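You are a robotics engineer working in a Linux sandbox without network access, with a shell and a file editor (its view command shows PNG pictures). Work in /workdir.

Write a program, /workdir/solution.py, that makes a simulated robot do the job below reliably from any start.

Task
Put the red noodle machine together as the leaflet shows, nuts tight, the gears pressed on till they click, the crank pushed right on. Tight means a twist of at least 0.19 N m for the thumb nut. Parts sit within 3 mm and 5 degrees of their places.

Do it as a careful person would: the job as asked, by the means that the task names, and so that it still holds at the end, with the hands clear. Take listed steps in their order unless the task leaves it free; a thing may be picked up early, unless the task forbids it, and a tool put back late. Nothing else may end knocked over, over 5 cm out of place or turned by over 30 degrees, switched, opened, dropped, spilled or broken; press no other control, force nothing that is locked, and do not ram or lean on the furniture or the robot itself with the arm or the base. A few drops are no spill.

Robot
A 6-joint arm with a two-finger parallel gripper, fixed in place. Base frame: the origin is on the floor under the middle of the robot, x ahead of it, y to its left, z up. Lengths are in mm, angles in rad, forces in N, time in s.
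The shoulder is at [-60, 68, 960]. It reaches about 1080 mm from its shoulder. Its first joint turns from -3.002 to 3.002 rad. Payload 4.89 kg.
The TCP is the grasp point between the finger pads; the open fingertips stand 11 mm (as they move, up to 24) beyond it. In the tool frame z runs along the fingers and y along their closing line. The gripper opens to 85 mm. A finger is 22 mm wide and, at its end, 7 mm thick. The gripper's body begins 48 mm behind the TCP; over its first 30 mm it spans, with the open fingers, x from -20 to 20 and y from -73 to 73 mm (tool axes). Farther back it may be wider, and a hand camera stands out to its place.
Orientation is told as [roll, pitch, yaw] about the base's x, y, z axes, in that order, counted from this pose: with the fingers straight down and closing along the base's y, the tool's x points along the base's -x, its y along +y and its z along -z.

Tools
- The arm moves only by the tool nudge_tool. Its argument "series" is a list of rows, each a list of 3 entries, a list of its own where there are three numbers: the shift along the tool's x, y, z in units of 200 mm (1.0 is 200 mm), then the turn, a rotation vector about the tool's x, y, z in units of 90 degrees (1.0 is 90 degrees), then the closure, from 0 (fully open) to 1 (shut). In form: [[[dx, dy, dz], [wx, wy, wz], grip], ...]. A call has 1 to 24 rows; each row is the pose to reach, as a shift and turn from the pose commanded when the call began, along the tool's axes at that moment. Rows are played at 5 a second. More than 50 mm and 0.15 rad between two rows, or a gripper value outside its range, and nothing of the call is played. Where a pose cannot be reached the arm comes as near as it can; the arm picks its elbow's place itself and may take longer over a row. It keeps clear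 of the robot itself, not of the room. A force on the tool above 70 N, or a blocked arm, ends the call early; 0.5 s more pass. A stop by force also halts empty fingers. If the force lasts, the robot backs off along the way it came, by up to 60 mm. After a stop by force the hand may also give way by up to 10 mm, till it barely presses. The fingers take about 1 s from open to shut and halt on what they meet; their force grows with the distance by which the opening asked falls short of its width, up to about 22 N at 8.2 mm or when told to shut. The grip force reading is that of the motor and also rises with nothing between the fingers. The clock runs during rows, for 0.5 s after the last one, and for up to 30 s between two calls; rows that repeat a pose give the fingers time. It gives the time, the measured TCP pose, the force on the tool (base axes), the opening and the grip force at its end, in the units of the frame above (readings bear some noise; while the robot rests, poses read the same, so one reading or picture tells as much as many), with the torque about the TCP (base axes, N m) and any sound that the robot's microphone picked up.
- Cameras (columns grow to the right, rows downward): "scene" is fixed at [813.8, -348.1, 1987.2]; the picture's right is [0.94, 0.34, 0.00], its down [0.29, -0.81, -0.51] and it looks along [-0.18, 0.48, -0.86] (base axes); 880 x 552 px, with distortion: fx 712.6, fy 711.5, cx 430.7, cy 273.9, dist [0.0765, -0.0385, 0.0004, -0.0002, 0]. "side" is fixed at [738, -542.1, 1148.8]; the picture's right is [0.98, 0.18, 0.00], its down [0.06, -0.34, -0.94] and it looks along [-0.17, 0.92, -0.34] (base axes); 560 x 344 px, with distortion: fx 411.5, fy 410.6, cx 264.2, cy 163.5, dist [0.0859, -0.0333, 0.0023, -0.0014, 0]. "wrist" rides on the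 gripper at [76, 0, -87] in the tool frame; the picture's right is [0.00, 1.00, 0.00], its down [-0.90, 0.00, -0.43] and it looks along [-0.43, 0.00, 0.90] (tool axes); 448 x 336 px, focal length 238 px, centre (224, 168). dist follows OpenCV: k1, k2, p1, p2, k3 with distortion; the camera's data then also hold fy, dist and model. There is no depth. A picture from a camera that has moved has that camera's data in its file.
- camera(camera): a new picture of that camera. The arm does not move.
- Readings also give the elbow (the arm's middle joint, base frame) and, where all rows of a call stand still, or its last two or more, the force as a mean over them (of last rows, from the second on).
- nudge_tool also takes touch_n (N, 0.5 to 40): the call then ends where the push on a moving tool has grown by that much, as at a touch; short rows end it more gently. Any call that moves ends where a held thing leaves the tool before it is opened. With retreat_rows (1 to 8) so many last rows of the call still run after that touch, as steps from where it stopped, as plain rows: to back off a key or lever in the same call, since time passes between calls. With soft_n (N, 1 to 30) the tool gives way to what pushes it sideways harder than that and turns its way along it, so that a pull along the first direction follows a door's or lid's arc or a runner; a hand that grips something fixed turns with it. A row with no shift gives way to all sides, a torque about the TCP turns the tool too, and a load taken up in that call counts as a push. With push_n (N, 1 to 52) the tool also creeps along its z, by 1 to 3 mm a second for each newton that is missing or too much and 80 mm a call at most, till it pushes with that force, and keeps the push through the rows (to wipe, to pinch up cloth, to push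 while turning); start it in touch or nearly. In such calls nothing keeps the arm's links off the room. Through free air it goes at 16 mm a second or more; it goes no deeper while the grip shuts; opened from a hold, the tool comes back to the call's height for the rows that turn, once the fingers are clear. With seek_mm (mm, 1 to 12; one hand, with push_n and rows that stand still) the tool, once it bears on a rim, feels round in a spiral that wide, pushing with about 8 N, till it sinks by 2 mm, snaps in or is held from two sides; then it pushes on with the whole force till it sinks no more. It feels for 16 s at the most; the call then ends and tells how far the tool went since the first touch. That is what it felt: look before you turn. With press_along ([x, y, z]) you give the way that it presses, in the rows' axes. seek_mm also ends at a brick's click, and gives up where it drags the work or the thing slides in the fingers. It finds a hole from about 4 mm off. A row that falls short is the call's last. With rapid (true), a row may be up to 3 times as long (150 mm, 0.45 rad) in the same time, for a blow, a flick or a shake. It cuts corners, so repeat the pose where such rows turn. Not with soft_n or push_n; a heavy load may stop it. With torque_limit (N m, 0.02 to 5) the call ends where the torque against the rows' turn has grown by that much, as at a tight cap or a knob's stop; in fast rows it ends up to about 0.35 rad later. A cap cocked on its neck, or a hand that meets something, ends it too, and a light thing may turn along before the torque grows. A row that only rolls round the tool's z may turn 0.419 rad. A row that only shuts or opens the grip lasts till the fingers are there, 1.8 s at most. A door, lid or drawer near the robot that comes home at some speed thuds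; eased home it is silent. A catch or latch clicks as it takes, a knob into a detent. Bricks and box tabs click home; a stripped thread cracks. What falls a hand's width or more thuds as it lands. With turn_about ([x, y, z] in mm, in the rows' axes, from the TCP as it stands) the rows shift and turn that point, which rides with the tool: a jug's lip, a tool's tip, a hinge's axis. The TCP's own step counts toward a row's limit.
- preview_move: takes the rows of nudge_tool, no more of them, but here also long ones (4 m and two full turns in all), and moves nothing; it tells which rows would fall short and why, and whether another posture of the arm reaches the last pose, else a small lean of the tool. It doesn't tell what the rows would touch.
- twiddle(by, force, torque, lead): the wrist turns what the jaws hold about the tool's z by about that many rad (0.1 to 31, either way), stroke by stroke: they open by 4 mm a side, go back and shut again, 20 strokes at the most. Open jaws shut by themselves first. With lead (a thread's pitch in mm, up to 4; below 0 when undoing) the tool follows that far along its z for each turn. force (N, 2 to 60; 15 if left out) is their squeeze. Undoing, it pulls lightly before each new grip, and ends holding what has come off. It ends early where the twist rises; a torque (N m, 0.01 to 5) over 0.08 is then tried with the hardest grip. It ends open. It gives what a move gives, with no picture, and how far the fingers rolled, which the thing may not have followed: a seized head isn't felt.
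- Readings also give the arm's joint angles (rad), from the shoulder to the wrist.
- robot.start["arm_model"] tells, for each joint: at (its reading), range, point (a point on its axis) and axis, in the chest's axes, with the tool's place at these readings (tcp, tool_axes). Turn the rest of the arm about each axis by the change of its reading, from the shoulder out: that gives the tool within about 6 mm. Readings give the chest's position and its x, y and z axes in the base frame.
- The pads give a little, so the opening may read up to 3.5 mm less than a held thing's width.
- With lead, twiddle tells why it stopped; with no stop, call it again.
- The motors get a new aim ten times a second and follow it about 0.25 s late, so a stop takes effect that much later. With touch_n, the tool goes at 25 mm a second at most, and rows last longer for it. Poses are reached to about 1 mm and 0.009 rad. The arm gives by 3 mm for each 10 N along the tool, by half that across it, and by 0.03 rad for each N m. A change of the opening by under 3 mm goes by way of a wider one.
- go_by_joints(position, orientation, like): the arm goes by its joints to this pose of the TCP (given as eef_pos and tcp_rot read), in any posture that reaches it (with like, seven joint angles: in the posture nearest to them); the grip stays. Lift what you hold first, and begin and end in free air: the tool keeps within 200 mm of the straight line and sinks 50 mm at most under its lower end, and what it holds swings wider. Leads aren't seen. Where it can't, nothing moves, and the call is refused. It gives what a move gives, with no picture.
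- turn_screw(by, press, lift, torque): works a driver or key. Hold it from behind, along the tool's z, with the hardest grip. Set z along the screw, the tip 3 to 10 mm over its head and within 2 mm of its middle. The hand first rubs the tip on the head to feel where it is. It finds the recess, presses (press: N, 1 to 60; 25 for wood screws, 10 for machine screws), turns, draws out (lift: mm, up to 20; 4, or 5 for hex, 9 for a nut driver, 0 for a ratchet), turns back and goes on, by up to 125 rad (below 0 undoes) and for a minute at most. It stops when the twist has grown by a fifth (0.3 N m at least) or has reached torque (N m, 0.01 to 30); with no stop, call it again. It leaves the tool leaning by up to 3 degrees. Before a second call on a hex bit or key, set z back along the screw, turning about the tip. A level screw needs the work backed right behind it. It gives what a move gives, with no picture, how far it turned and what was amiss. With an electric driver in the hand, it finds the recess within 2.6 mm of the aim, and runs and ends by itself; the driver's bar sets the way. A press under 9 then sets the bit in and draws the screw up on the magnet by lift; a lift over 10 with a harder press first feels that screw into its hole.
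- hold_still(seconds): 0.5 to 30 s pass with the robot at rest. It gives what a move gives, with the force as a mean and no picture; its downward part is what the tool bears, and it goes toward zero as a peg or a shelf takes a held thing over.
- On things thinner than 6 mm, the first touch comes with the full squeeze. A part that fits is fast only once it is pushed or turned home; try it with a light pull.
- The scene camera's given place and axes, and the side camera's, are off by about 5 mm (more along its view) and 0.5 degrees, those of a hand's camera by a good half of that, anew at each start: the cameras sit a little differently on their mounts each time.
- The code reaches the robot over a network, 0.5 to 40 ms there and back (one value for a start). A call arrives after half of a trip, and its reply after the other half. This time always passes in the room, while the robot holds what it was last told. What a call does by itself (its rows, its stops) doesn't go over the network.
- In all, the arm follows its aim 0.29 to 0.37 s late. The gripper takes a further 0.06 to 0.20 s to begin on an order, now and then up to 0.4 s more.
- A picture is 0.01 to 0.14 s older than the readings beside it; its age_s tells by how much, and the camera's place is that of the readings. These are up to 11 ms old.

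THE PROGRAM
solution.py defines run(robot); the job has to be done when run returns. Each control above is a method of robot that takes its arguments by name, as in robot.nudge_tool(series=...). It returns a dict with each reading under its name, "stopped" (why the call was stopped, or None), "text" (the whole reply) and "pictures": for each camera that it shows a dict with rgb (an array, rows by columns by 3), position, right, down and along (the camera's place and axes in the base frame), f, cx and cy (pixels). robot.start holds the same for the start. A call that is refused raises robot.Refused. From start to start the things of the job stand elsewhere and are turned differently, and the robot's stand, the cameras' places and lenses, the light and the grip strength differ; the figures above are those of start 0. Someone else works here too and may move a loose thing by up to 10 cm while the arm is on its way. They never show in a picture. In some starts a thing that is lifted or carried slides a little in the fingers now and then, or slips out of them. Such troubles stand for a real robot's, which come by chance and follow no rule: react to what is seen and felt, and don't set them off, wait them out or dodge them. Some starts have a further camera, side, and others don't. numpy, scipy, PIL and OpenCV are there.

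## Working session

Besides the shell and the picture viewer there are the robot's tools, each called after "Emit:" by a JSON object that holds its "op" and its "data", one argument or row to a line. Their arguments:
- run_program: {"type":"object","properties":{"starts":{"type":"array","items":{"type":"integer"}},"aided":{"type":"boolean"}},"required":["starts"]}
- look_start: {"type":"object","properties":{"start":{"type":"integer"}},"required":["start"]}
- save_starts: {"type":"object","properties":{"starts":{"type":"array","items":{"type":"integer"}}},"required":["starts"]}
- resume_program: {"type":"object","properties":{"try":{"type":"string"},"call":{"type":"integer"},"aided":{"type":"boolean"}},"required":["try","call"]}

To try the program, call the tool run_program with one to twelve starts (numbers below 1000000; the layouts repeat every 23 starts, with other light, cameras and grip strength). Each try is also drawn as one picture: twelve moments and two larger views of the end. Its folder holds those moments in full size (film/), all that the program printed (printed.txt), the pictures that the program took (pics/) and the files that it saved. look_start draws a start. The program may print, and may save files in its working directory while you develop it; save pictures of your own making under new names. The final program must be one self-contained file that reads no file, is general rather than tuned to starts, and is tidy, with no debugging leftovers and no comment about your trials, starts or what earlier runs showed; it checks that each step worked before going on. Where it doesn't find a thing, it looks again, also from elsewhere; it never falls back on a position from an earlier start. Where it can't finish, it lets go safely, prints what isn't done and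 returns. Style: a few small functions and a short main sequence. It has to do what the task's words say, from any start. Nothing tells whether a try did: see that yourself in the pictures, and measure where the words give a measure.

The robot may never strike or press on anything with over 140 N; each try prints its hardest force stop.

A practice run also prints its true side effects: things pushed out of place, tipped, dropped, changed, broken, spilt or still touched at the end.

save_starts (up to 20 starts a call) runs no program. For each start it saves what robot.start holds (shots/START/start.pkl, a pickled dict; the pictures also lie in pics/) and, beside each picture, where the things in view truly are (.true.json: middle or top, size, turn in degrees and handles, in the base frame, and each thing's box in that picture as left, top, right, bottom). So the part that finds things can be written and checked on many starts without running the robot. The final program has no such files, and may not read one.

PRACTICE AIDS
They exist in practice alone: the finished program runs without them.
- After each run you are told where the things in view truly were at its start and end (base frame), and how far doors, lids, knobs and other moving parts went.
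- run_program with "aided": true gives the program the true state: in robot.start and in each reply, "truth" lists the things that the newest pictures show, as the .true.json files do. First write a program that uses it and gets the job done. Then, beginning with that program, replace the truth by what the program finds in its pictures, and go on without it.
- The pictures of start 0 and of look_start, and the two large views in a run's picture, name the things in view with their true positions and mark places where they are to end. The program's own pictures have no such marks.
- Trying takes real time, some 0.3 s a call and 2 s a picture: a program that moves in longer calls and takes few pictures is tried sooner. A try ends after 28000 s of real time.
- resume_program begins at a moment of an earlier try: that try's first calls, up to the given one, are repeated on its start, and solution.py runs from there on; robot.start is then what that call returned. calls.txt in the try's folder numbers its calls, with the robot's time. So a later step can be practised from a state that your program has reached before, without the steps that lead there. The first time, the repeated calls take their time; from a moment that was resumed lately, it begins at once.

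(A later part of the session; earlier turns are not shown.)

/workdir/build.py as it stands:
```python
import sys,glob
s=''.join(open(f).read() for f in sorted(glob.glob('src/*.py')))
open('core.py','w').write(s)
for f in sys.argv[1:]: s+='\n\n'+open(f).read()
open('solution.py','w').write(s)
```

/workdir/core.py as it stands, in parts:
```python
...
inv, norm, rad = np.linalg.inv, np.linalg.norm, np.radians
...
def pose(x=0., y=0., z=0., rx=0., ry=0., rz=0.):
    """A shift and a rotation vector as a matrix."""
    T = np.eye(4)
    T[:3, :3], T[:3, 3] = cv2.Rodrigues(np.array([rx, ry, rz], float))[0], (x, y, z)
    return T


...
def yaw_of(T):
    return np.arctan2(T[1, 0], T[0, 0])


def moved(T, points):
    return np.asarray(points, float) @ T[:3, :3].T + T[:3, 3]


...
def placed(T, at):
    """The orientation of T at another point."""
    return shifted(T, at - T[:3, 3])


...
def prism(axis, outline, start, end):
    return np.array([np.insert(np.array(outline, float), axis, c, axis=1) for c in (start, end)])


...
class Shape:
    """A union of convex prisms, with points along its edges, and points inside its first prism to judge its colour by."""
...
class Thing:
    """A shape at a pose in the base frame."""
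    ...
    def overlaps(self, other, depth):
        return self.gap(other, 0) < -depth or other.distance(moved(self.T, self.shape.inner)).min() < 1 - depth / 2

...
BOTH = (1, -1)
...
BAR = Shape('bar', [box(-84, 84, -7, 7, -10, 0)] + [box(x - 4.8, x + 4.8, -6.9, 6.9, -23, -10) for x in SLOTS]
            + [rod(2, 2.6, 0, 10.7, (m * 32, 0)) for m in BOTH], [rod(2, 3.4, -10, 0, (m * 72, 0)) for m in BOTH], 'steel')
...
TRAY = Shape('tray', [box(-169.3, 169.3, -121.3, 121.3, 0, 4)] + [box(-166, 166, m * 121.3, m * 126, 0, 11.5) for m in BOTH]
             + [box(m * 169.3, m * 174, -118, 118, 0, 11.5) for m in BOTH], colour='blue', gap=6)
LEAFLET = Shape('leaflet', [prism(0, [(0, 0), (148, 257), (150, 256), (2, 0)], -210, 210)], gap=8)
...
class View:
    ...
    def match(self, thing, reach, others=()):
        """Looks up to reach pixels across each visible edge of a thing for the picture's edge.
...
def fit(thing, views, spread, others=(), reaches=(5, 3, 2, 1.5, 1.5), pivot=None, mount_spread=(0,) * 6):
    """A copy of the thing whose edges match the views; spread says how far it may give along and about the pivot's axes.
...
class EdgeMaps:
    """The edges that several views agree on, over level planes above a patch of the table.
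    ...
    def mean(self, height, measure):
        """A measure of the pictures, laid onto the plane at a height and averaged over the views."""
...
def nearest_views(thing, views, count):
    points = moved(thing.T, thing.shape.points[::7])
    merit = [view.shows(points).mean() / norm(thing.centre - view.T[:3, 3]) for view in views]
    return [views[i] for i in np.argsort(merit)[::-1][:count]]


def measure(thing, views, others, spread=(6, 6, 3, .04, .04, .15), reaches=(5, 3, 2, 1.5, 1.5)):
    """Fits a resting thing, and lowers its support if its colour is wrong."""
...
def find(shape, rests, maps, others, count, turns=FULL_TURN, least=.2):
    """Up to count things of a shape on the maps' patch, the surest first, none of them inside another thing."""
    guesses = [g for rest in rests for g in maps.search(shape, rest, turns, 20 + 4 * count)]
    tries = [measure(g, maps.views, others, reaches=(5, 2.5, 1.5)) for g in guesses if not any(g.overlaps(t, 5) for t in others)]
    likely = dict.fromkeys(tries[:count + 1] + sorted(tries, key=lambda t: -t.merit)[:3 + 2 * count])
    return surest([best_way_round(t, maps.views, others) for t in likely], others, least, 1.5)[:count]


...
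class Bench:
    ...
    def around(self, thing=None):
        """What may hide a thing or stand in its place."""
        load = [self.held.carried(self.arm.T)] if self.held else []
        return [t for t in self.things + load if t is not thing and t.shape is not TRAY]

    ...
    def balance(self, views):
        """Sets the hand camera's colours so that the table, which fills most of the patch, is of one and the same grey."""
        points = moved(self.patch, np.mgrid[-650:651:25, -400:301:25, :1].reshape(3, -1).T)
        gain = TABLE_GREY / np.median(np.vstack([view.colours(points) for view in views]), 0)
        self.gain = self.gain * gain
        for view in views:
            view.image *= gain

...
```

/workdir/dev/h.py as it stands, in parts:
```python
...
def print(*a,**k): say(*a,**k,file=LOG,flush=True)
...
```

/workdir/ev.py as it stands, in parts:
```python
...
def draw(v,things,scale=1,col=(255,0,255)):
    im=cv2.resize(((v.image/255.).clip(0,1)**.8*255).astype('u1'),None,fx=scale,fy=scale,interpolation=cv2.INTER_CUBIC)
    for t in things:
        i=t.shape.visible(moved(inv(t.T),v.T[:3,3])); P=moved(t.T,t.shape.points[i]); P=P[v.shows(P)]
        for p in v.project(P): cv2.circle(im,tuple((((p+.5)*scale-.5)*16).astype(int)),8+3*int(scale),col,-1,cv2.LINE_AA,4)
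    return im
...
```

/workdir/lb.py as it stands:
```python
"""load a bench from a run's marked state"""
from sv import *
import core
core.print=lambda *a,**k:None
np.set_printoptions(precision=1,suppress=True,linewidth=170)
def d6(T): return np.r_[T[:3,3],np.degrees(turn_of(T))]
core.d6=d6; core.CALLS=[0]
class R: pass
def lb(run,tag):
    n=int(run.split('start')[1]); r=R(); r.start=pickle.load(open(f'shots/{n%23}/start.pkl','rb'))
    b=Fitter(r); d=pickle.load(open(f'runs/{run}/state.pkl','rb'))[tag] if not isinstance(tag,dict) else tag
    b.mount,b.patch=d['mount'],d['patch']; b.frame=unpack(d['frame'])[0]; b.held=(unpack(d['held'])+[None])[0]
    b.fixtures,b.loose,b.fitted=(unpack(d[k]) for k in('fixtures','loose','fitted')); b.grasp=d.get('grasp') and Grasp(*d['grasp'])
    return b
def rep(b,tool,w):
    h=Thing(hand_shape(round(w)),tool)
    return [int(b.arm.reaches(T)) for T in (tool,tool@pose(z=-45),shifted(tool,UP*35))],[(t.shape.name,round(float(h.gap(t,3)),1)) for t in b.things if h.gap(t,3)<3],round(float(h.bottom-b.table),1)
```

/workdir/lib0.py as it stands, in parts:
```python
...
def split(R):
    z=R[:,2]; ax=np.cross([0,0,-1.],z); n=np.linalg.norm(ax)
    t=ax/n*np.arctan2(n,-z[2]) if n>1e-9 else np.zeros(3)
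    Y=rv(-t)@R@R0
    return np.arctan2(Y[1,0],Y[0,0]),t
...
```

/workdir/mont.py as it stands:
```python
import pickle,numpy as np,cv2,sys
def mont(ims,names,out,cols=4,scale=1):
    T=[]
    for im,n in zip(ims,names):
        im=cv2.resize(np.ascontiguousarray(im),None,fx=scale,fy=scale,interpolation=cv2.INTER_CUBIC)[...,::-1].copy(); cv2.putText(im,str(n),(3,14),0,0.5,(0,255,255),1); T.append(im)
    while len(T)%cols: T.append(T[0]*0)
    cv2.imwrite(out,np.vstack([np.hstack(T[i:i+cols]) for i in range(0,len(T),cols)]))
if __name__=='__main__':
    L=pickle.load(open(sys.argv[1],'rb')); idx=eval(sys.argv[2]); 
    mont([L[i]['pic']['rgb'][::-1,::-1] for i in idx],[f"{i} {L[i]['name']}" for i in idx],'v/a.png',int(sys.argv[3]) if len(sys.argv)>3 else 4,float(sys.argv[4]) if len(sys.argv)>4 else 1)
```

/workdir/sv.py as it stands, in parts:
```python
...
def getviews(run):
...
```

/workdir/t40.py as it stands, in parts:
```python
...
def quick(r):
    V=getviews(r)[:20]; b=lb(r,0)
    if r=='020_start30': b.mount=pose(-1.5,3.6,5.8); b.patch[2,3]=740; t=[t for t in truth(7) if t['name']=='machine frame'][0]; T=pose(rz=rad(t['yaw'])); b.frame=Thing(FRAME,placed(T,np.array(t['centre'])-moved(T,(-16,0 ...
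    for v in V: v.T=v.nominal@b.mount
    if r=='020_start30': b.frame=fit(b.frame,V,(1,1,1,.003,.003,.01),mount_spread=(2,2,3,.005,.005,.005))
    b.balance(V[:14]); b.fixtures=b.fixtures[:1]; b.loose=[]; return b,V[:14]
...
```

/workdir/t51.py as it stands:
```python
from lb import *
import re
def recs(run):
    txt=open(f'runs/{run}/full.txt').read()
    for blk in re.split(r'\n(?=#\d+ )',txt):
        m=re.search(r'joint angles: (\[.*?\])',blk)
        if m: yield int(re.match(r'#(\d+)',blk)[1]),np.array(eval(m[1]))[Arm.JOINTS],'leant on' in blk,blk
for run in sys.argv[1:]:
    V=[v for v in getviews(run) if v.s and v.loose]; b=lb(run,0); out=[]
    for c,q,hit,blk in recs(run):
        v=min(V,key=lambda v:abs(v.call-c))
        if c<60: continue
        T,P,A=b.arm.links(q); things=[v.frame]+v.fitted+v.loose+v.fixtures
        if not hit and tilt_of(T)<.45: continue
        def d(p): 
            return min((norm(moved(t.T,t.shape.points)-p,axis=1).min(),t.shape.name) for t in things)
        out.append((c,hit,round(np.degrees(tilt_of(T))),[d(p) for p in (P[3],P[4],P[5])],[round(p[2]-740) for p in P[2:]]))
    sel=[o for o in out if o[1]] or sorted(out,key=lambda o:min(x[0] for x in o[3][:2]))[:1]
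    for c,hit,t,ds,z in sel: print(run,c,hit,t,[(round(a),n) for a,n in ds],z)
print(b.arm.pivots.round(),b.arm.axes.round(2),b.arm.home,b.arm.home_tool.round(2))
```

```bash
cd /workdir; f(){ echo "#### $1"; grep -v '      frame\|twiddle\|  home\|held\|pushed' runs/026_start$1/log.txt | grep -B$3 -A$4 -m1 "$2" | cut -c1-170; }; f 49 'did not close' 4 24; f 51 'met some' 4 46
```

```text
#### 49
== 2 call 127 cpu 99
   confirm drive roller [ 1.3  0.4 -2.9] z 24.0 0.25 0.34 [ 0. -0.  0.]
  take drive roller tilt 0 cost 0.00 (28.2, 42.2)
   confirm drive roller [-0.1 -0.6 -1.3] z 22.7 0.24 0.40 [-0.  -0.1  0. ]
the fingers did not close on the drive roller; trying again
   confirm drive roller [ -4.4   4.1 -10.6] z 12.1 0.35 0.37 [-0.   0.1 -0. ]
the drive roller cannot be gripped as it lies; trying again
there is no good way to grip the drive roller; trying again
there is no good way to grip the drive roller; trying again
  SEARCH #183 drive roller None [-200.   10.   24.] up [-0. -0.  1.] 0.31 141 > 0.24 61
  SEARCH #239 drive roller 0 [297.  -9.  24.] up [-0.  0.  1.] 0.32 54 > 0.40 98
   confirm drive roller [ 0.  -0.1 -0. ] z 24.0 0.32 0.35 [ 0.1 -0.1  0. ]
  take drive roller tilt 10 cost 0.17 (28.2, 42.2)
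   confirm drive roller [ 0.2 -0.1  0. ] z 24.0 0.36 0.42 [ 0. -0.  0.]
== 2h call 255 cpu 254
  at drive roller [ 0.3  0.1  0.2  0.3  0.1 -0.3] tilt 1 short 0
  inspect 1 [-0.4 -0.2 -0.5] 0.42
== 3 call 269 cpu 255
   confirm smooth roller [-0.3 -0.1 -0.5] z 24.0 0.53 0.55 [-0.1  0.2  0. ]
  take smooth roller tilt 10 cost 0.17 (28.2, 42.2)
   confirm smooth roller [ 0.7 -0.7  0. ] z 24.0 0.52 0.53 [ 0. -0.  0.]
== 3h call 286 cpu 257
  at smooth roller [ 0.2 -0.1  0.1 -0.1 -0.   0.2] tilt 45 short 0
  inspect 1 [-1.1  0.5  0.7] 0.64
== 4 call 300 cpu 258
   confirm ribbed roller [ 0.2 -0.3 -0.8] z 24.0 0.42 0.43 [-0.4  0.4  0. ]
  take ribbed roller tilt 10 cost 0.17 (28.2, 42.2)
   confirm ribbed roller [ 0.4 -0.2 -0. ] z 24.0 0.40 0.43 [0.1 0.1 0. ]
== 4h call 317 cpu 260
#### 51
== 10 call 404 cpu 190
   confirm thumb nut [-0.1  0.3 -0.1] z 0.0 0.42 0.68 [-0.1 -0.2  0. ]
  take thumb nut tilt 0 cost 0.13 (25.8, 39.8)
   #415 nudge_tool {'touch_n': 6} F [ 0.5 -0.2  0.6] w 39.8 |  stopped in row 4: 
the fingers met something at the thumb nut; trying again
   confirm thumb nut [0.4 0.3 1.5] z 1.5 0.43 0.69 [-0. -0.  0.]
  take thumb nut tilt 1 cost 0.13 (25.8, 39.8)
   #428 nudge_tool {'touch_n': 6} F [-1.1  0.9  1.6] w 39.8 |  stopped in row 5: 
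the fingers met something at the thumb nut; trying again
   confirm thumb nut [-0.3 -0.6 -1.5] z 0.0 0.62 0.68 [-0.  -0.2  0. ]
  take thumb nut tilt 0 cost 0.25 (25.8, 39.8)
   confirm thumb nut [-0.1 -0.   0. ] z 0.0 0.57 0.50 [-0.3  0.   0. ]
the fingers did not close on the thumb nut; trying again
   confirm thumb nut [-1.5  0.2 -0. ] z 0.0 0.67 0.70 [-0. -0.  0.]
  take thumb nut tilt 0 cost 0.25 (25.8, 39.8)
   confirm thumb nut [-0.  -0.1  0. ] z 0.0 0.62 0.54 [-0.  -0.2  0. ]
the fingers did not close on the thumb nut; trying again
   confirm thumb nut [ 4.  -2.2 -0. ] z 0.0 0.69 0.74 [ 0.  -0.1  0. ]
  take thumb nut tilt 0 cost 0.25 (25.8, 39.8)
   confirm thumb nut [-0.1  0.  -0. ] z 0.0 0.62 0.52 [-0.3  0.1  0. ]
the fingers did not close on the thumb nut; trying again
   confirm thumb nut [-0.6  1.6 -0. ] z -0.0 0.69 0.69 [-0.  0.  0.]
  take thumb nut tilt 0 cost 0.25 (25.8, 39.8)
   confirm thumb nut [-0.  -0.1  0. ] z 0.0 0.61 0.51 [-0.1 -0.2  0. ]
== 10h call 495 cpu 202
the part slipped out of the fingers; trying again
   confirm thumb nut [ 0.2 -0.4  0.1] z -0.0 0.65 0.58 [-0.1 -0.2 -0. ]
  take thumb nut tilt 10 cost 0.36 (25.8, 39.8)
   confirm thumb nut [0.1 0.  0. ] z 0.0 0.59 0.51 [ 0.2  0.1 -0. ]
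== 10h call 516 cpu 203
   #525 nudge_tool {'touch_n': 5} F [ 1.  -0.4  0.2] w 26.1 |  stopped in row 7: 
  at thumb nut [ 0.   0.1  6.   0.1  0.  -0.4] tilt 10 short 5.5
  inspect 1 [0.  0.1 0.2] 0.59
== 11 call 538 cpu 203
  SEARCH #565 thumb nut None [-164.   91.    8.] up [ 0.03  0.01 -1.  ] 0.65 167 > 0.72 143
  MOVE thumb nut [ 562. -397.  755.  179.   -1.    3.] [509. 316. 753.  70. -69.  70.]
   confirm thumb nut [-0.3  0.1 -0.7] z 14.8 0.54 0.54 [ 0.2 -0.1  0. ]
  take thumb nut tilt 50 cost 1.99 (25.8, 39.8)
   #618 nudge_tool {'touch_n': 6} F [ 0.1 -0.9  0.6] w 39.5 |  stopped in row 6: 
the fingers met something at the thumb nut; trying again
  MOVE thumb nut [ 562. -397.  754.  180.   -1.    0.] [509. 316. 753.  70. -69.  70.]
   confirm thumb nut [0.1 0.6 0. ] z 14.8 0.61 0.63 [-0.  -0.2  0. ]
  take thumb nut tilt 50 cost 1.99 (25.8, 39.8)
   #632 nudge_tool {'touch_n': 6} F [-1.4  0.1  1. ] w 39.4 |  stopped in row 3: 
the fingers met something at the thumb nut; trying again
  MOVE thumb nut [ 562. -396.  754.  180.   -1.    0.] [509. 316. 753.  70. -69.  70.]
   confirm thumb nut [-0.1 -0.1 -0. ] z 14.8 0.67 0.70 [-0.2  0.1  0. ]
  take thumb nut tilt 50 cost 1.99 (25.8, 39.8)
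   confirm thumb nut [-0.1 -0.   0. ] z 14.8 0.60 0.47 [-0.4 -0.1  0. ]
   confirm thumb nut [-1.   0.7  0. ] z 12.9 0.69 0.64 [ 0.2  0.1 -0. ]
  take thumb nut tilt 50 cost 1.67 (25.8, 39.8)
```

```bash
cd /workdir; export OMP_NUM_THREADS=1 OPENBLAS_NUM_THREADS=1; cat > mv.py <<'E'
"""python3 mv.py '[(run,call,overlay)]' cols scale: views of several runs"""
from sv import *
ims=[];N=[];C={}
for r,c,o in eval(sys.argv[1]):
    r=r if isinstance(r,str) else sorted(glob.glob(f'runs/*_start{r}'))[-1][5:]
    V=C.setdefault(r,None) or getviews(r); C[r]=V; v=min(V,key=lambda v:abs(v.call-c))
    ims.append(draw(v,[] if not o or not v.s else v.held+v.loose+v.fixtures+([v.frame]+v.fitted)*(o>1),float(sys.argv[3]))[::-1,::-1]); N.append(f'{r[9:]}#{v.call}')
mont(ims,N,'v/a.png',int(sys.argv[2]),1)
E
sed -i '2i import glob' mv.py; grep -n "^== 11 \|^== 7 " runs/026_start48/log.txt runs/026_start47/log.txt; python3 mv.py "[(56,203,0),(56,228,0),(47,293,1),(47,296,1),(47,299,0),(48,561,1),(51,410,1),(51,436,1),(51,455,1)]" 3 1.25
```

```text
runs/026_start48/log.txt:130:== 7 call 369 cpu 117
runs/026_start48/log.txt:208:== 11 call 534 cpu 148
runs/026_start47/log.txt:93:== 7 call 290 cpu 179
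```

View /workdir/v/a.png

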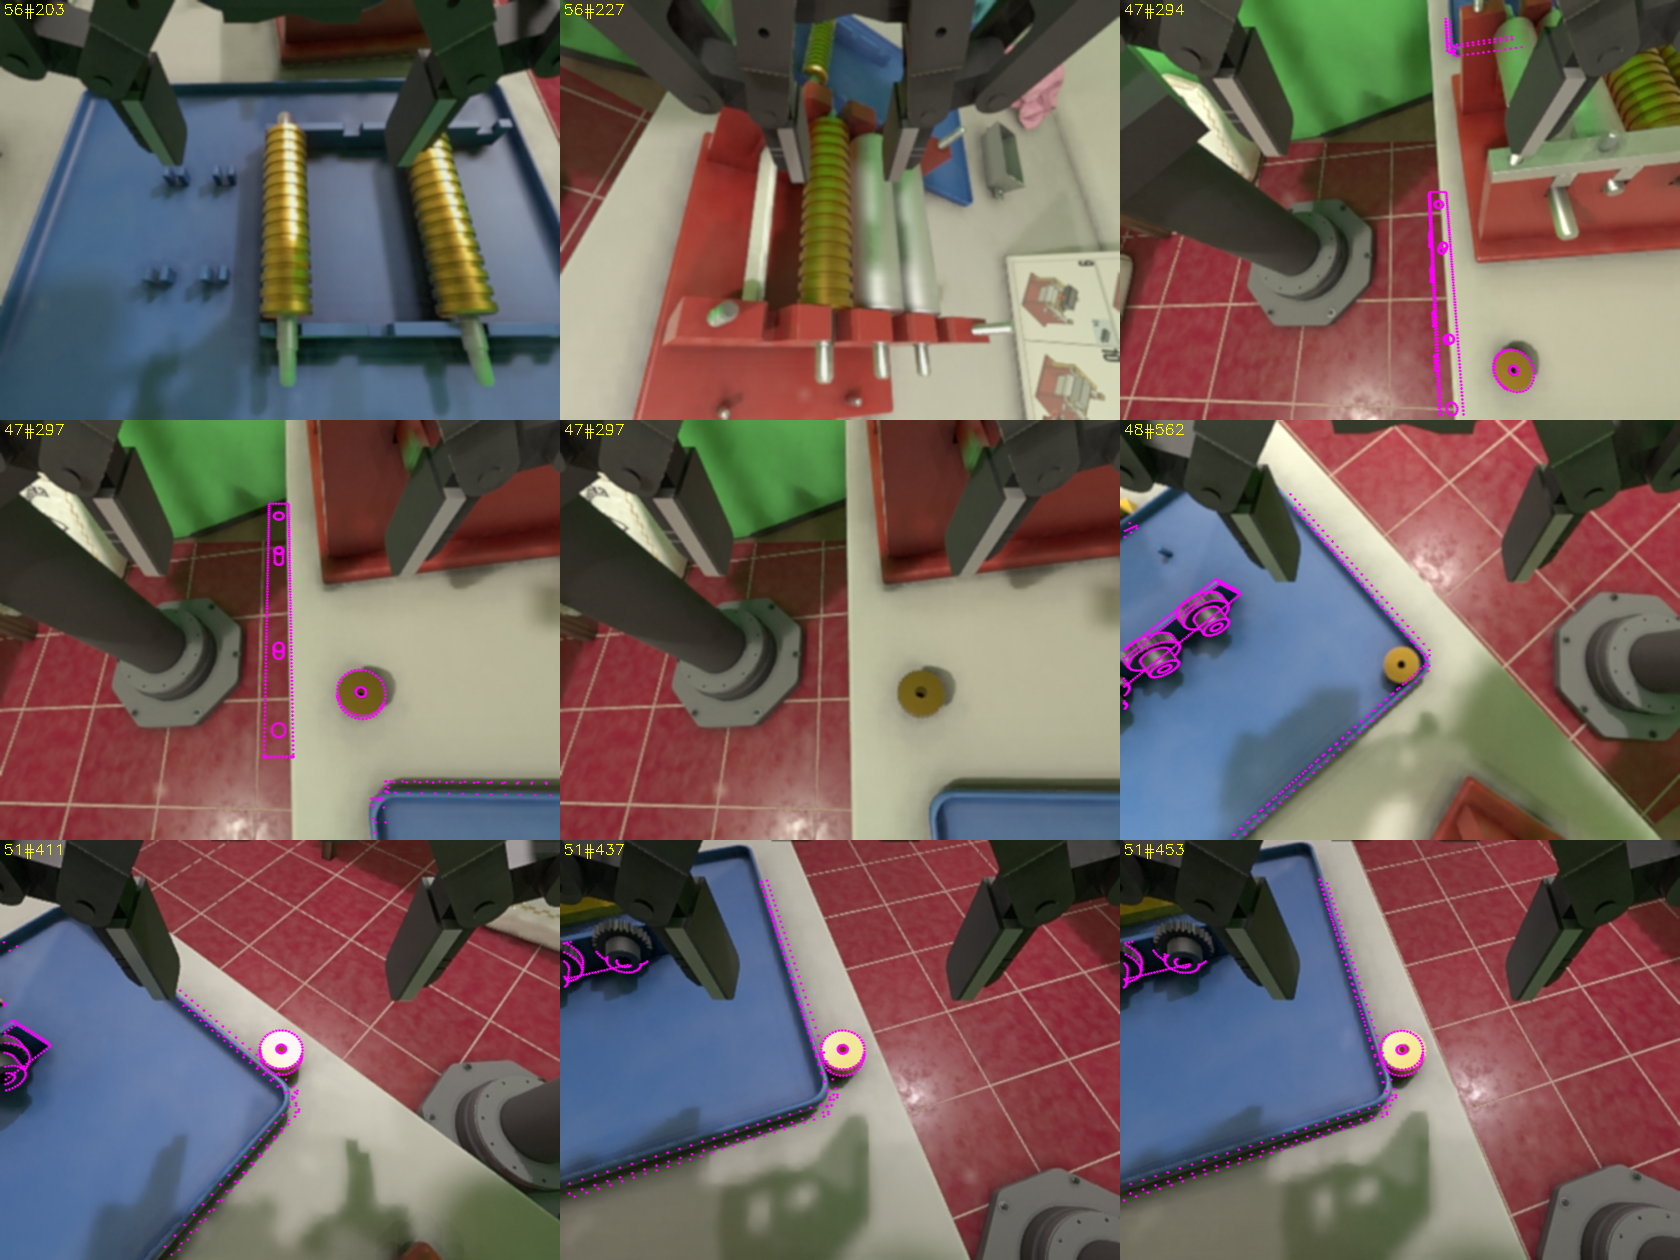

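```bash
cd /workdir; export OMP_NUM_THREADS=1 OPENBLAS_NUM_THREADS=1; cat > t59.py <<'E'
from lb import *
import glob
for d in sorted(glob.glob('runs/026_*')):
    r=d[5:]; b=lb(r,0); P=inv(b.patch); n=int(r[9:])
    print(n,'trays',[d6(P@t.T).round(1).tolist() for t in b.fixtures if t.shape is TRAY],'leaf',[d6(P@t.T)[[0,1,5]].round().tolist() for t in b.fixtures if t.shape is LEAFLET],len(b.loose))
b=lb('026_start47',0); P=inv(b.patch); print('bar',moved(P,(1021,375,758)),[(t.shape.name,moved(P,t.centre).round().tolist()) for t in b.loose if t.shape is BAR])
V=getviews('026_start47')[:14]
for v in V: v.T=v.nominal@b.mount
b.balance(V)
t=Thing(BAR,placed(pose(rz=rad(118)),np.array((1021,375,764.)))); vs=nearest_views(t,V,4)
for T in (t.T,t.T@pose(rz=np.pi/2)):
    m=measure(Thing(BAR,T),V,[]); print(m.support,m.evidence,[o.shape.name for o in b.around() if m.overlaps(o,1.5)])
mont([draw(v,b.fixtures[:1]+[t],1.2)[::-1,::-1] for v in vs[:3]],[v.call for v in vs[:3]],'v/a.png',3,1)
for d in glob.glob('shots/*/'):
    pass
E
python3 t59.py
```

```text
46 trays [[310.1, -15.4, 0.9, 0.3, 0.4, -91.6], [-312.4, -12.1, 1.1, 1.5, 0.2, 88.5]] leaf [[36.0, -252.0, -175.0]] 19
47 trays [[-306.2, -19.8, 1.4, -0.5, 0.7, -91.8], [313.9, -18.1, 1.3, 0.4, -0.2, 86.7]] leaf [[-233.0, -201.0, 172.0]] 19
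48 trays [[314.6, 3.4, 2.0, 0.3, 0.6, -91.4], [-296.5, 2.7, 0.4, -0.4, -0.8, 88.7]] leaf [[10.0, -214.0, -179.0]] 19
49 trays [[-306.9, -2.3, 1.0, -0.6, 0.5, -92.6], [305.4, -6.2, 1.1, 0.7, 0.6, -94.4]] leaf [[-67.0, -233.0, 172.0]] 19
50 trays [[-305.6, -13.7, 0.9, 0.5, 0.3, 90.2], [322.0, -9.8, 1.3, 0.3, -0.2, 92.6]] leaf [[-115.0, -240.0, -169.0]] 19
51 trays [[303.0, -8.0, 2.0, 0.3, 0.1, -89.6], [-286.3, -5.8, -1.0, 1.4, 1.2, 88.8]] leaf [[36.0, -239.0, -179.0]] 19
52 trays [[306.0, 2.4, 1.4, 0.4, 0.3, -92.9], [-323.7, -7.4, 0.0, 1.4, -0.7, -90.9]] leaf [[2.0, -232.0, -173.0]] 19
53 trays [[-292.7, -9.5, -1.2, 1.0, 1.5, 89.0], [306.8, -3.1, 1.5, 0.3, -0.3, 87.4]] leaf [[43.0, -245.0, 178.0]] 19
54 trays [[314.4, 2.9, 2.0, 0.4, 0.1, -95.3], [-310.3, -0.5, -1.2, 1.7, 1.0, 86.9]] leaf [[65.0, -224.0, -174.0]] 19
55 trays [[-288.7, -15.5, 1.6, -0.3, 0.5, -91.2], [331.6, -18.8, 1.7, 0.4, -0.0, 90.7]] leaf [[86.0, -257.0, 177.0]] 19
56 trays [[307.7, -8.5, 1.6, 0.6, -0.2, 91.2], [-289.7, -5.9, 0.7, -0.5, 1.1, -90.7]] leaf [[-78.0, -231.0, 175.0]] 19
57 trays [[-305.8, -6.7, 1.2, -0.5, 0.8, -90.4], [296.1, 4.6, 1.9, 0.2, 0.2, -94.4]] leaf [[3.0, -220.0, -177.0]] 19
bar [-303.  -290.8   18.5] [('bar', [-424.0, 140.0, 22.0]), ('bar', [-78.0, 192.0, 25.0])]
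0.04129210468129932 -494.40901187149234 []
0.4623049936427434 380.5605541875449 []
```

View /workdir/v/a.png

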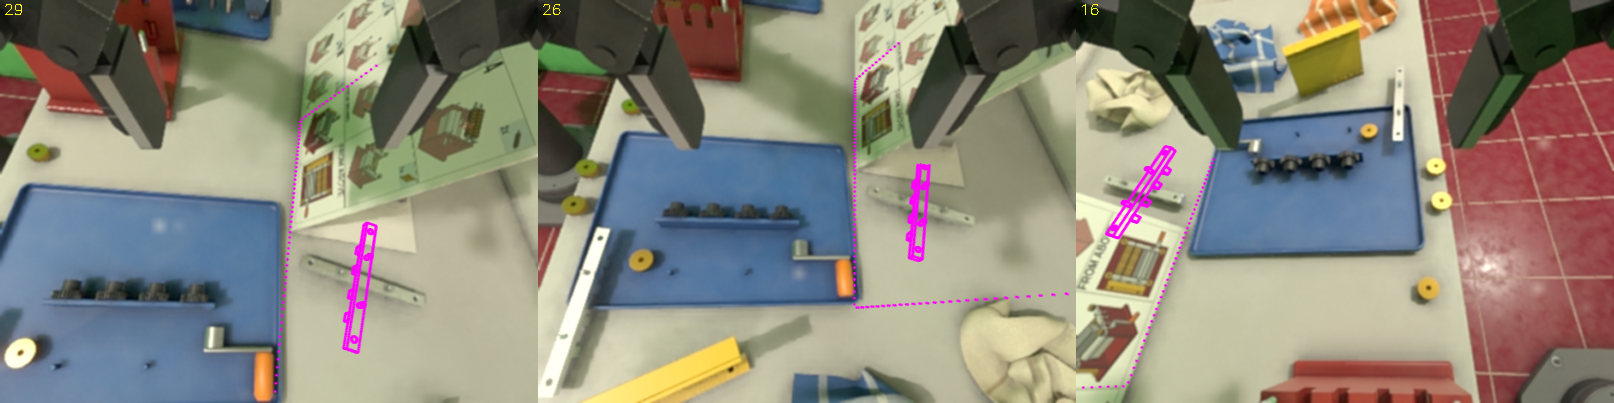

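```bash
cd /workdir; export OMP_NUM_THREADS=1 OPENBLAS_NUM_THREADS=1; ls runs/026_start47/pics | head -4; cat > t60.py <<'E'
from t40 import *
for r in [x[5:] for g in sys.argv[1:] for x in sorted(glob.glob('runs/'+g))]:
    b,V=quick(r); P=inv(b.patch); n=int(r[9:])
    behind = EdgeMaps(V, b.patch @ pose(0, -280), (400, 150))
    g = find(LEAFLET, [pose()], behind, b.machine, 1, np.pi + rad(np.arange(-21, 22, 3)))[0]
    x0=(P@g.T)[0,3]; T=[measure(Thing(LEAFLET,g.T@pose(y=y)),V,b.machine) for y in range(-400,401,10)]
    T=sorted(T,key=lambda t:-t.merit); top=[]
    for t in T:
        if all(norm(t.centre-u.centre)>12 for u in top): top.append(t)
    print(n,n%23,'guess %d'%x0,[(*d6(P@t.T)[[0,1,5]].round().astype(int).tolist(),round(t.merit*100)) for t in top[:3]],flush=True)
E
(timeout 300 python3 t60.py '026_*' > o1.txt 2>&1 &); python3 - <<'E'
from sv import *
V=getviews('026_start51'); W=getviews('026_start48'); ims=[]
for VV,c,box in ((V,417,(150,60,330,200)),(V,444,(140,130,320,270)),(W,562,(150,110,330,250))):
    v=min(VV,key=lambda v:abs(v.call-c)); x0,y0,x1,y1=(3*k for k in box); ims.append(draw(v,[],3)[::-1,::-1][y0:y1,x0:x1])
mont(ims,[1,2,3],'v/a.png',3,1)
E
sleep 75; cat o1.txt
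```

```text
000_scene.json
000_scene.png
000_side.json
000_side.png
46 0 guess 38 [(38, -252, -175, 106), (61, -481, -174, 34), (42, -271, -175, 26)]
47 1 guess -24 [(-24, -232, 172, 96), (-49, -447, 172, 30), (-36, -314, 171, 30)]
48 2 guess 7 [(8, -215, -179, 104), (7, -229, 179, 30), (18, -450, 178, 28)]
49 3 guess -72 [(-72, -229, 173, 94), (-73, -235, 173, 52), (-68, -211, 173, 30)]
50 4 guess -112 [(-112, -240, -169, 107), (-54, -520, -168, 43), (-82, -381, -167, 42)]
51 5 guess 36 [(36, -239, -178, 102), (39, -257, -179, 29), (32, -219, -179, 29)]
52 6 guess 2 [(3, -234, -173, 107), (4, -246, -175, 34), (28, -466, -173, 28)]
53 7 guess 45 [(45, -248, 178, 99), (46, -230, 175, 48), (47, -268, 178, 30)]
54 8 guess 64 [(65, -223, -175, 102), (65, -234, -176, 39), (59, -204, -176, 33)]
55 9 guess 91 [(92, -252, 177, 96), (91, -238, 175, 48), (94, -268, 177, 33)]
56 10 guess -78 [(-79, -227, 175, 99), (-84, -309, 175, 31), (-83, -206, 172, 29)]
57 11 guess 4 [(5, -219, -177, 95), (3, -205, -178, 27), (9, -437, -178, 26)]
```

View /workdir/v/a.png

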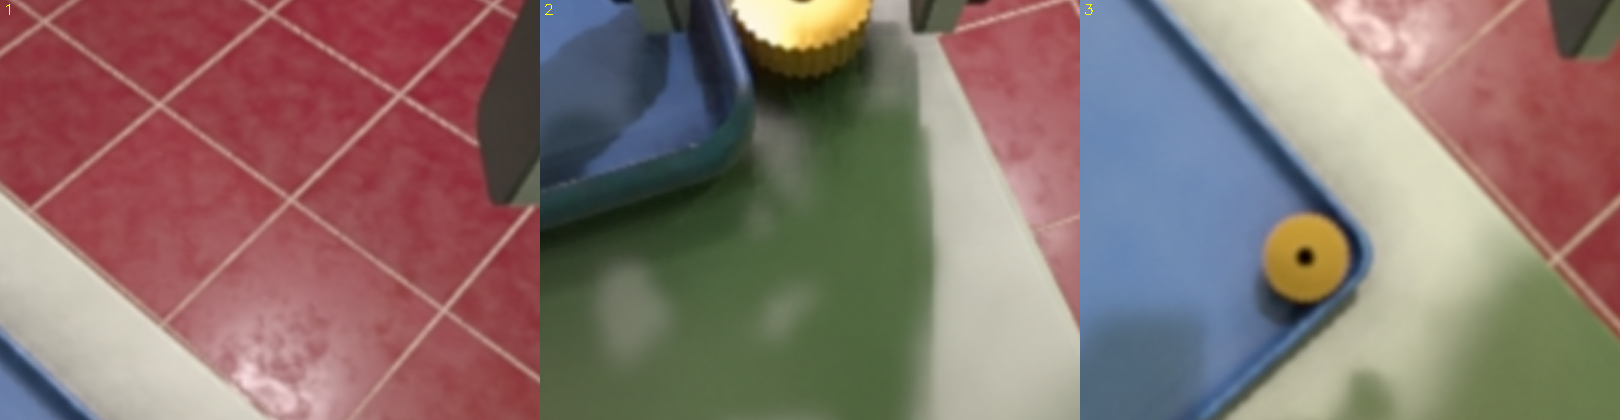

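```bash
cd /workdir; export OMP_NUM_THREADS=1 OPENBLAS_NUM_THREADS=1; cat > t61.py <<'E'
from t40 import *
def mk(a,b,t,h,f,so,si,c=14):
    # outer top half sizes a,b; top thickness t; outer foot drawn in by so, inner foot by si
    def sec(k,m): return [(m*(k-so),0),(m*k,h),(m*(k-t),h),(m*(k-t-si),0)]
    return Shape('tray',[box(-(a-t-si-1),a-t-si-1,-(b-t-si-1),b-t-si-1,0,f)]+[prism(0,sec(b,m),-a+c,a-c) for m in BOTH]+[prism(1,sec(a,m),-b+c,b-c) for m in BOTH],colour='blue',gap=8)
D=[]
for r in sys.argv[1:]:
    b,V=quick(r); A=[v for v in getviews(r)[20:] if v.s and not v.held and v.call<400 and v.tool[2,3]<900]
    for t in [t for t in lb(r,0).fixtures if t.shape is TRAY]:
        T=pose(*t.T[:2,3],b.table,rz=yaw_of(t.T)); near=[v for v in A if norm((v.tool-T)[:2,3])<230]
        vs=nearest_views(t,V,4)+near[::max(1,len(near)//5)][:5]; D.append([T,vs])
def score(p,upd=False):
    s=mk(*p); e=0; sup=[]
    for d in D:
        t=fit(Thing(s,d[0]),d[1],(3,3,.01,1e-4,1e-4,.02),reaches=(5,3,2,1.5) if upd else (2,1.5)); e+=t.evidence; sup.append(t.support)
        if upd: d[0]=t.T
    return e,np.mean(sup)
p=np.array([174,126,4.7,11.5,4,0.01,0.01]); print(score(p,True)); best=score(p)[0]
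for step in (2,1,1,.5):
    for i in range(7):
        for m in (1,-1):
            while True:
                q=p.copy(); q[i]+=m*step
                if q[2]<.6 or q[4]<.6: break
                e=score(q)[0]
                if e>best+2: best,p=e,q
                else: break
    print(p,score(p,True),flush=True); best=score(p)[0]
s=mk(*p); ims=[]
for d in D[:2]:
    for v in d[1][-3:]: ims.append(draw(v,[Thing(s,d[0])],1.2)[::-1,::-1])
mont(ims,range(9),f'v/{sys.argv[1][-2:]}.png',3,1)
E
(timeout 280 python3 t61.py 026_start52 026_start53 > o1.txt 2>&1 &); timeout 280 python3 t61.py 026_start48 026_start54; sleep 5; cat o1.txt
```

```text
(np.float64(523.3074736227165), np.float64(0.33285414518764))
[174.  126.    4.7  13.5   4.    0.    0. ] (np.float64(1015.3991393931935), np.float64(0.38883167748607317))
[175.  126.    4.7  13.5   4.    0.    0. ] (np.float64(1041.8050093641398), np.float64(0.39148275631266444))
[175.  126.    4.7  13.5   4.    0.    0. ] (np.float64(1042.0566568653476), np.float64(0.3916572647687481))
[174.5 126.    4.7  13.5   4.    0.5  -0.5] (np.float64(1161.911475626518), np.float64(0.40421302940261516))
(np.float64(687.0298205155789), np.float64(0.36244418707913223))
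[174.  126.    4.7  13.5   4.    0.    0. ] (np.float64(971.814577279332), np.float64(0.3932996055815818))
[174.  126.    4.7  13.5   4.    1.    0. ] (np.float64(969.0933834836608), np.float64(0.39316864444807387))
[174.  126.    4.7  13.5   4.    1.    0. ] (np.float64(968.7927906068937), np.float64(0.39302828043805405))
[174.5 126.    4.7  13.5   4.    1.    0. ] (np.float64(1035.1090680650273), np.float64(0.40144770930519524))
```

```bash
cd /workdir; python3 - <<'E'
import glob,re,collections
A=collections.defaultdict(list); C=collections.defaultdict(list)
for f in glob.glob('runs/02[026]*/log.txt'):
    sh=None
    for l in open(f):
        m=re.match(r'\s*at (.*?) \[',l)
        if m: sh=m[1]
        m=re.match(r'\s*inspect (\d) \[(.*)\] (.*)',l)
        if m: A[sh,m[1]].append((float(m[3]),round(sum(float(x)**2 for x in m[2].split())**.5,1),f[14:16]))
        m=re.match(r'\s*confirm (.*?) \[.*z \S+ (\S+) (\S+) \[(.*)\]',l)
        if m: C[m[1]].append((float(m[2]),float(m[3]),round(sum(float(x)**2 for x in m[4].split())**.5,1),f[14:16]))
for k in sorted(A): v=sorted(A[k]); print(k,len(v),'med',v[len(v)//2][0],v[:6] if k[1]=='4' else [x[0] for x in v[:5]])
for k in sorted(C): v=sorted(C[k],key=lambda x:min(x[0]-.2,x[1]-.17)); print(k,len(v),'med',v[len(v)//2][:2],v[:6])
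E
grep -B3 -A3 -m1 'gear is not where' runs/026_start55/log.txt | cut -c1-160; grep -h -B12 -m1 'did not go in' runs/026_start5[345]/log.txt | grep ' at \|pushed' | cut -c1-110 | awk 'NR%2==0' | head -14
```

```text
('bar', '1') 62 med 0.58 [0.46, 0.51, 0.52, 0.52, 0.52]
('crank', '1') 26 med 0.35 [0.07, 0.09, 0.09, 0.09, 0.14]
('crank', '4') 6 med 0.18 [(0.14, 1.6, '49'), (0.17, 4.2, '49'), (0.18, 2.1, '49'), (0.18, 3.7, '49'), (0.19, 3.5, '49'), (0.46, 1.2, '29')]
('drive roller', '1') 34 med 0.52 [0.42, 0.43, 0.44, 0.46, 0.46]
('gear', '1') 98 med 0.57 [0.0, 0.0, 0.38, 0.44, 0.46]
('gear', '4') 2 med 0.48 [(0.37, 1.4, '63'), (0.48, 1.4, '43')]
('guard', '1') 22 med 0.68 [0.51, 0.51, 0.54, 0.55, 0.58]
('hopper', '1') 22 med 0.67 [0.56, 0.58, 0.59, 0.59, 0.59]
('ribbed roller', '1') 67 med 0.38 [0.25, 0.26, 0.28, 0.29, 0.29]
('ribbed roller', '4') 6 med 0.31 [(0.25, 1.4, '57'), (0.29, 1.1, '56'), (0.3, 1.5, '57'), (0.31, 1.1, '52'), (0.31, 1.2, '50'), (0.33, 1.0, '29')]
('smooth roller', '1') 34 med 0.59 [0.49, 0.5, 0.51, 0.52, 0.52]
('thumb nut', '1') 124 med 0.61 [0.48, 0.51, 0.52, 0.52, 0.52]
('wiper', '1') 68 med 0.69 [0.47, 0.49, 0.49, 0.51, 0.51]
bar 137 med (0.57, 0.59) [(0.0, 0.13, 2.9, '47'), (0.23, 0.04, 2.0, '63'), (0.15, 0.27, 0.2, '49'), (0.34, 0.42, 0.4, '55'), (0.5, 0.36, 0.0, '44'), (0.48, 0.37, 0.7, '45')]
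crank 68 med (0.54, 0.55) [(0.28, 0.09, 1.6, '43'), (0.33, 0.1, 2.1, '39'), (0.4, 0.25, 0.4, '39'), (0.31, 0.35, 0.4, '49'), (0.5, 0.38, 0.1, '52'), (0.5, 0.4, 0.1, '29')]
drive roller 73 med (0.51, 0.51) [(0.24, 0.4, 0.1, '49'), (0.25, 0.34, 0.0, '49'), (0.32, 0.35, 0.1, '49'), (0.35, 0.37, 0.1, '49'), (0.36, 0.42, 0.0, '49'), (0.45, 0.41, 0.4, '44')]
gear 211 med (0.38, 0.49) [(0.0, 0.16, 0.6, '55'), (0.0, 0.14, 0.2, '51'), (0.0, 0.09, 1.7, '51'), (0.0, 0.05, 0.3, '51'), (0.06, 0.12, 2.5, '51'), (0.15, 0.17, 0.4, '37')]
guard 66 med (0.67, 0.63) [(0.56, 0.47, 0.0, '24'), (0.62, 0.48, 0.2, '26'), (0.53, 0.59, 0.1, '44'), (0.57, 0.52, 0.3, '44'), (0.55, 0.6, 0.2, '24'), (0.57, 0.55, 0.3, '26')]
hopper 44 med (0.65, 0.68) [(0.53, 0.55, 0.1, '52'), (0.53, 0.58, 0.4, '26'), (0.54, 0.59, 0.1, '26'), (0.55, 0.58, 0.0, '52'), (0.55, 0.56, 0.2, '25'), (0.55, 0.59, 0.1, '24')]
ribbed roller 148 med (0.39, 0.39) [(0.3, 0.34, 0.2, '56'), (0.31, 0.35, 0.1, '56'), (0.32, 0.4, 0.4, '56'), (0.32, 0.36, 0.2, '56'), (0.32, 0.33, 0.2, '56'), (0.32, 0.32, 0.1, '47')]
smooth roller 68 med (0.53, 0.53) [(0.51, 0.39, 0.1, '47'), (0.44, 0.45, 0.2, '29'), (0.5, 0.43, 0.2, '28'), (0.48, 0.46, 0.4, '37'), (0.48, 0.51, 0.0, '24'), (0.48, 0.5, 0.2, '45')]
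thumb nut 262 med (0.65, 0.6) [(0.14, 0.03, 2.1, '30'), (0.32, 0.08, 3.6, '54'), (0.21, 0.09, 2.7, '42'), (0.28, 0.58, 0.2, '45'), (0.29, 0.58, 0.2, '36'), (0.31, 0.58, 0.2, '37')]
wiper 150 med (0.64, 0.57) [(0.12, 0.35, 0.7, '30'), (0.26, 0.31, 2.8, '30'), (0.3, 0.53, 1.0, '30'), (0.31, 0.46, 0.6, '30'), (0.5, 0.3, 0.9, '46'), (0.53, 0.33, 0.9, '38')]
  inspect 1 [ 1.3 -0.2 -0.7] 0.63
== 14 call 641 cpu 141
   confirm gear [-5.5 -7.  -3.9] z 21.0 0.00 0.16 [-0.5 -0.3 -0. ]
the gear is not where it was; trying again
   confirm gear [0.3 0.3 0.3] z 25.0 0.44 0.52 [-0. -0.  0.]
  take gear tilt 0 cost 0.00 (18, 32)
   confirm gear [-0.1  0.1  0. ] z 25.0 0.37 0.30 [-0.2  0.5 -0. ]
  pushed [-0.7 -0.1  5.3  0.3  0.1  0.3] [-1.0, 1.2, 7.2] [0.14, -0.03, -0.02]
  pushed [1.1 0.2 5.5 0.1 0.2 0.1] [5.8, 8.8, 7.8] [0.18, -0.05, -0.06]
  pushed [-0.9  0.3  5.5 -0.3 -0.   0.1] [-8.0, -1.0, 7.1] [0.13, 0.05, -0.05]
  pushed [ 0.  -1.2 17.   0.4  0.2 -0.1] [1.0, 0.3, 7.1] [0.11, 0.27, -0.03]
  pushed [ 3.3  0.1 17.1  0.2  0.1 -0.2] [-0.2, 0.9, 6.9] [0.05, 0.24, 0.0]
  pushed [-2.1  1.2 16.3  0.6  0.1 -0.2] [1.7, -0.5, 7.7] [0.17, 0.32, -0.05]
  pushed [-1.  -0.4 16.7  0.1  0.1 -0.3] [0.9, 3.9, 3.4] [0.07, 0.07, 0.08]
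  pushed [ 3.6 -0.3 13.6 -0.  -0.1  0.2] [-0.2, 1.6, 5.2] [-0.01, -0.01, -0.02]
  pushed [-0.8  0.4 16.1  0.  -0.2 -0.1] [2.5, -4.3, 4.2] [0.02, 0.03, -0.02]
```

```bash
cd /workdir; export OMP_NUM_THREADS=1 OPENBLAS_NUM_THREADS=1; python3 build.py >/dev/null; grep -h 'leant' runs/026_start51/log.txt | cut -c1-130; python3 t51.py 026_start51 | head -8; grep -A45 '== 12 ' runs/026_start51/log.txt | grep -v '      frame\|  home' | cut -c1-150 | sed -n '9,34p'; python3 mv.py "[(51,742,1),(51,760,1),(51,772,1),(51,800,0),(51,866,2),(51,912,2)]" 3 1.2
```

```text
   #920 nudge_tool {'touch_n': 6} F [ 0.5  0.6 -0.5] w 45.2 |  the forearm leant on something, up to 82 N hardest press of base, t
   #933 nudge_tool {'touch_n': 6} F [-1.4  0.   1.1] w 44.9 |  the forearm leant on something, up to 78 N hardest press of base, t
   #962 nudge_tool {} F [ 0.6  0.  -0.8] w 35.8 |  the wrist leant on something, up to 21 N hardest press of base, trunk or arm so
   #964 nudge_tool {} F [-0.4  0.5 -0.4] w 44.1 |  the wrist leant on something, up to 66 N hardest press of base, trunk or arm so
026_start51 919 True 24 [(154, 'thumb nut'), (160, 'thumb nut'), (117, 'leaflet')] [357, 254, 254, 192]
026_start51 920 True 24 [(162, 'thumb nut'), (168, 'thumb nut'), (123, 'leaflet')] [362, 265, 265, 204]
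026_start51 932 True 23 [(151, 'thumb nut'), (157, 'thumb nut'), (114, 'leaflet')] [354, 250, 250, 187]
026_start51 933 True 24 [(153, 'thumb nut'), (157, 'thumb nut'), (115, 'leaflet')] [351, 250, 250, 188]
026_start51 934 True 24 [(152, 'thumb nut'), (157, 'thumb nut'), (115, 'leaflet')] [351, 249, 249, 187]
026_start51 945 True 23 [(148, 'thumb nut'), (155, 'thumb nut'), (112, 'leaflet')] [354, 246, 246, 183]
026_start51 946 True 23 [(144, 'thumb nut'), (148, 'thumb nut'), (106, 'leaflet')] [337, 233, 233, 170]
026_start51 947 True 23 [(144, 'thumb nut'), (147, 'thumb nut'), (106, 'leaflet')] [337, 232, 232, 169]
the gear is not where it was; trying again
  SEARCH #760 gear None [-272.   16.   33.] up [-0.04 -1.   -0.09] 0.42 88 > 0.45 92
   confirm gear [ 0.6  1.  -1.3] z 31.6 0.40 0.35 [-0. -0. -0.]
  take gear tilt 5 cost 0.08 (18, 32)
   confirm gear [-0.   0.2  0.1] z 31.5 0.25 0.21 [-0.   0.7 -0. ]
   #776 held [-0. -0. -0.  0.  0. -0.] -18 [-4.9  0.  -0.2  0.   4.2  0. ] -7 w17.7
== 12h call 776 cpu 351
   #779 held [ 0. -0.  0. -0. -0. -0.] -25 [-4.2 -0.  -0.   0.  -3.3 -0. ] -18 w16.5
   #780 nudge_tool {} F [-0.3  0.1 -1.6] w 0.2 |  stopped in row 5: the held thing left the tool; the commanded pose is now the measured one
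the part slipped out of the fingers; trying again
  SEARCH #809 gear None [-103.   33.    5.] up [-0.53  0.76 -0.37] 0.63 24 > 0.00 -76
  SEARCH #866 gear 0 [-249. -229.   12.] up [-0.4   0.02  0.92] 0.59 166 > 0.51 93
  MOVE gear [ 884. -481.  754.  -20.   18.  102.] [509. 316. 755. -23.  23.  89.]
   confirm gear [ 0.1  0.1 -0.8] z 13.7 0.60 0.58 [-0.1  0.  -0. ]
  take gear tilt 23 cost 1.41 (31, 45)
   #920 nudge_tool {'touch_n': 6} F [ 0.5  0.6 -0.5] w 45.2 |  the forearm leant on something, up to 82 N hardest press of base, trunk or arm so far: 
the fingers met something at the gear; trying again
  MOVE gear [ 884. -481.  753.  -20.   18.  102.] [509. 316. 755. -23.  23.  89.]
   confirm gear [ 0.1 -0.   0.5] z 14.2 0.60 0.61 [ 0.   0.1 -0. ]
  take gear tilt 23 cost 2.00 (31, 45)
   #933 nudge_tool {'touch_n': 6} F [-1.4  0.   1.1] w 44.9 |  the forearm leant on something, up to 78 N hardest press of base, trunk or arm so far: 
the fingers met something at the gear; trying again
  MOVE gear [ 884. -481.  754.  -20.   18.  102.] [509. 316. 755. -23.  23.  89.]
   confirm gear [-0.  -0.1  0.1] z 14.3 0.56 0.56 [-0.1  0.1 -0. ]
  take gear tilt 23 cost 2.60 (31, 45)
   confirm gear [0.  0.1 0.1] z 14.4 0.49 0.38 [ 0.   0.1 -0. ]
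```

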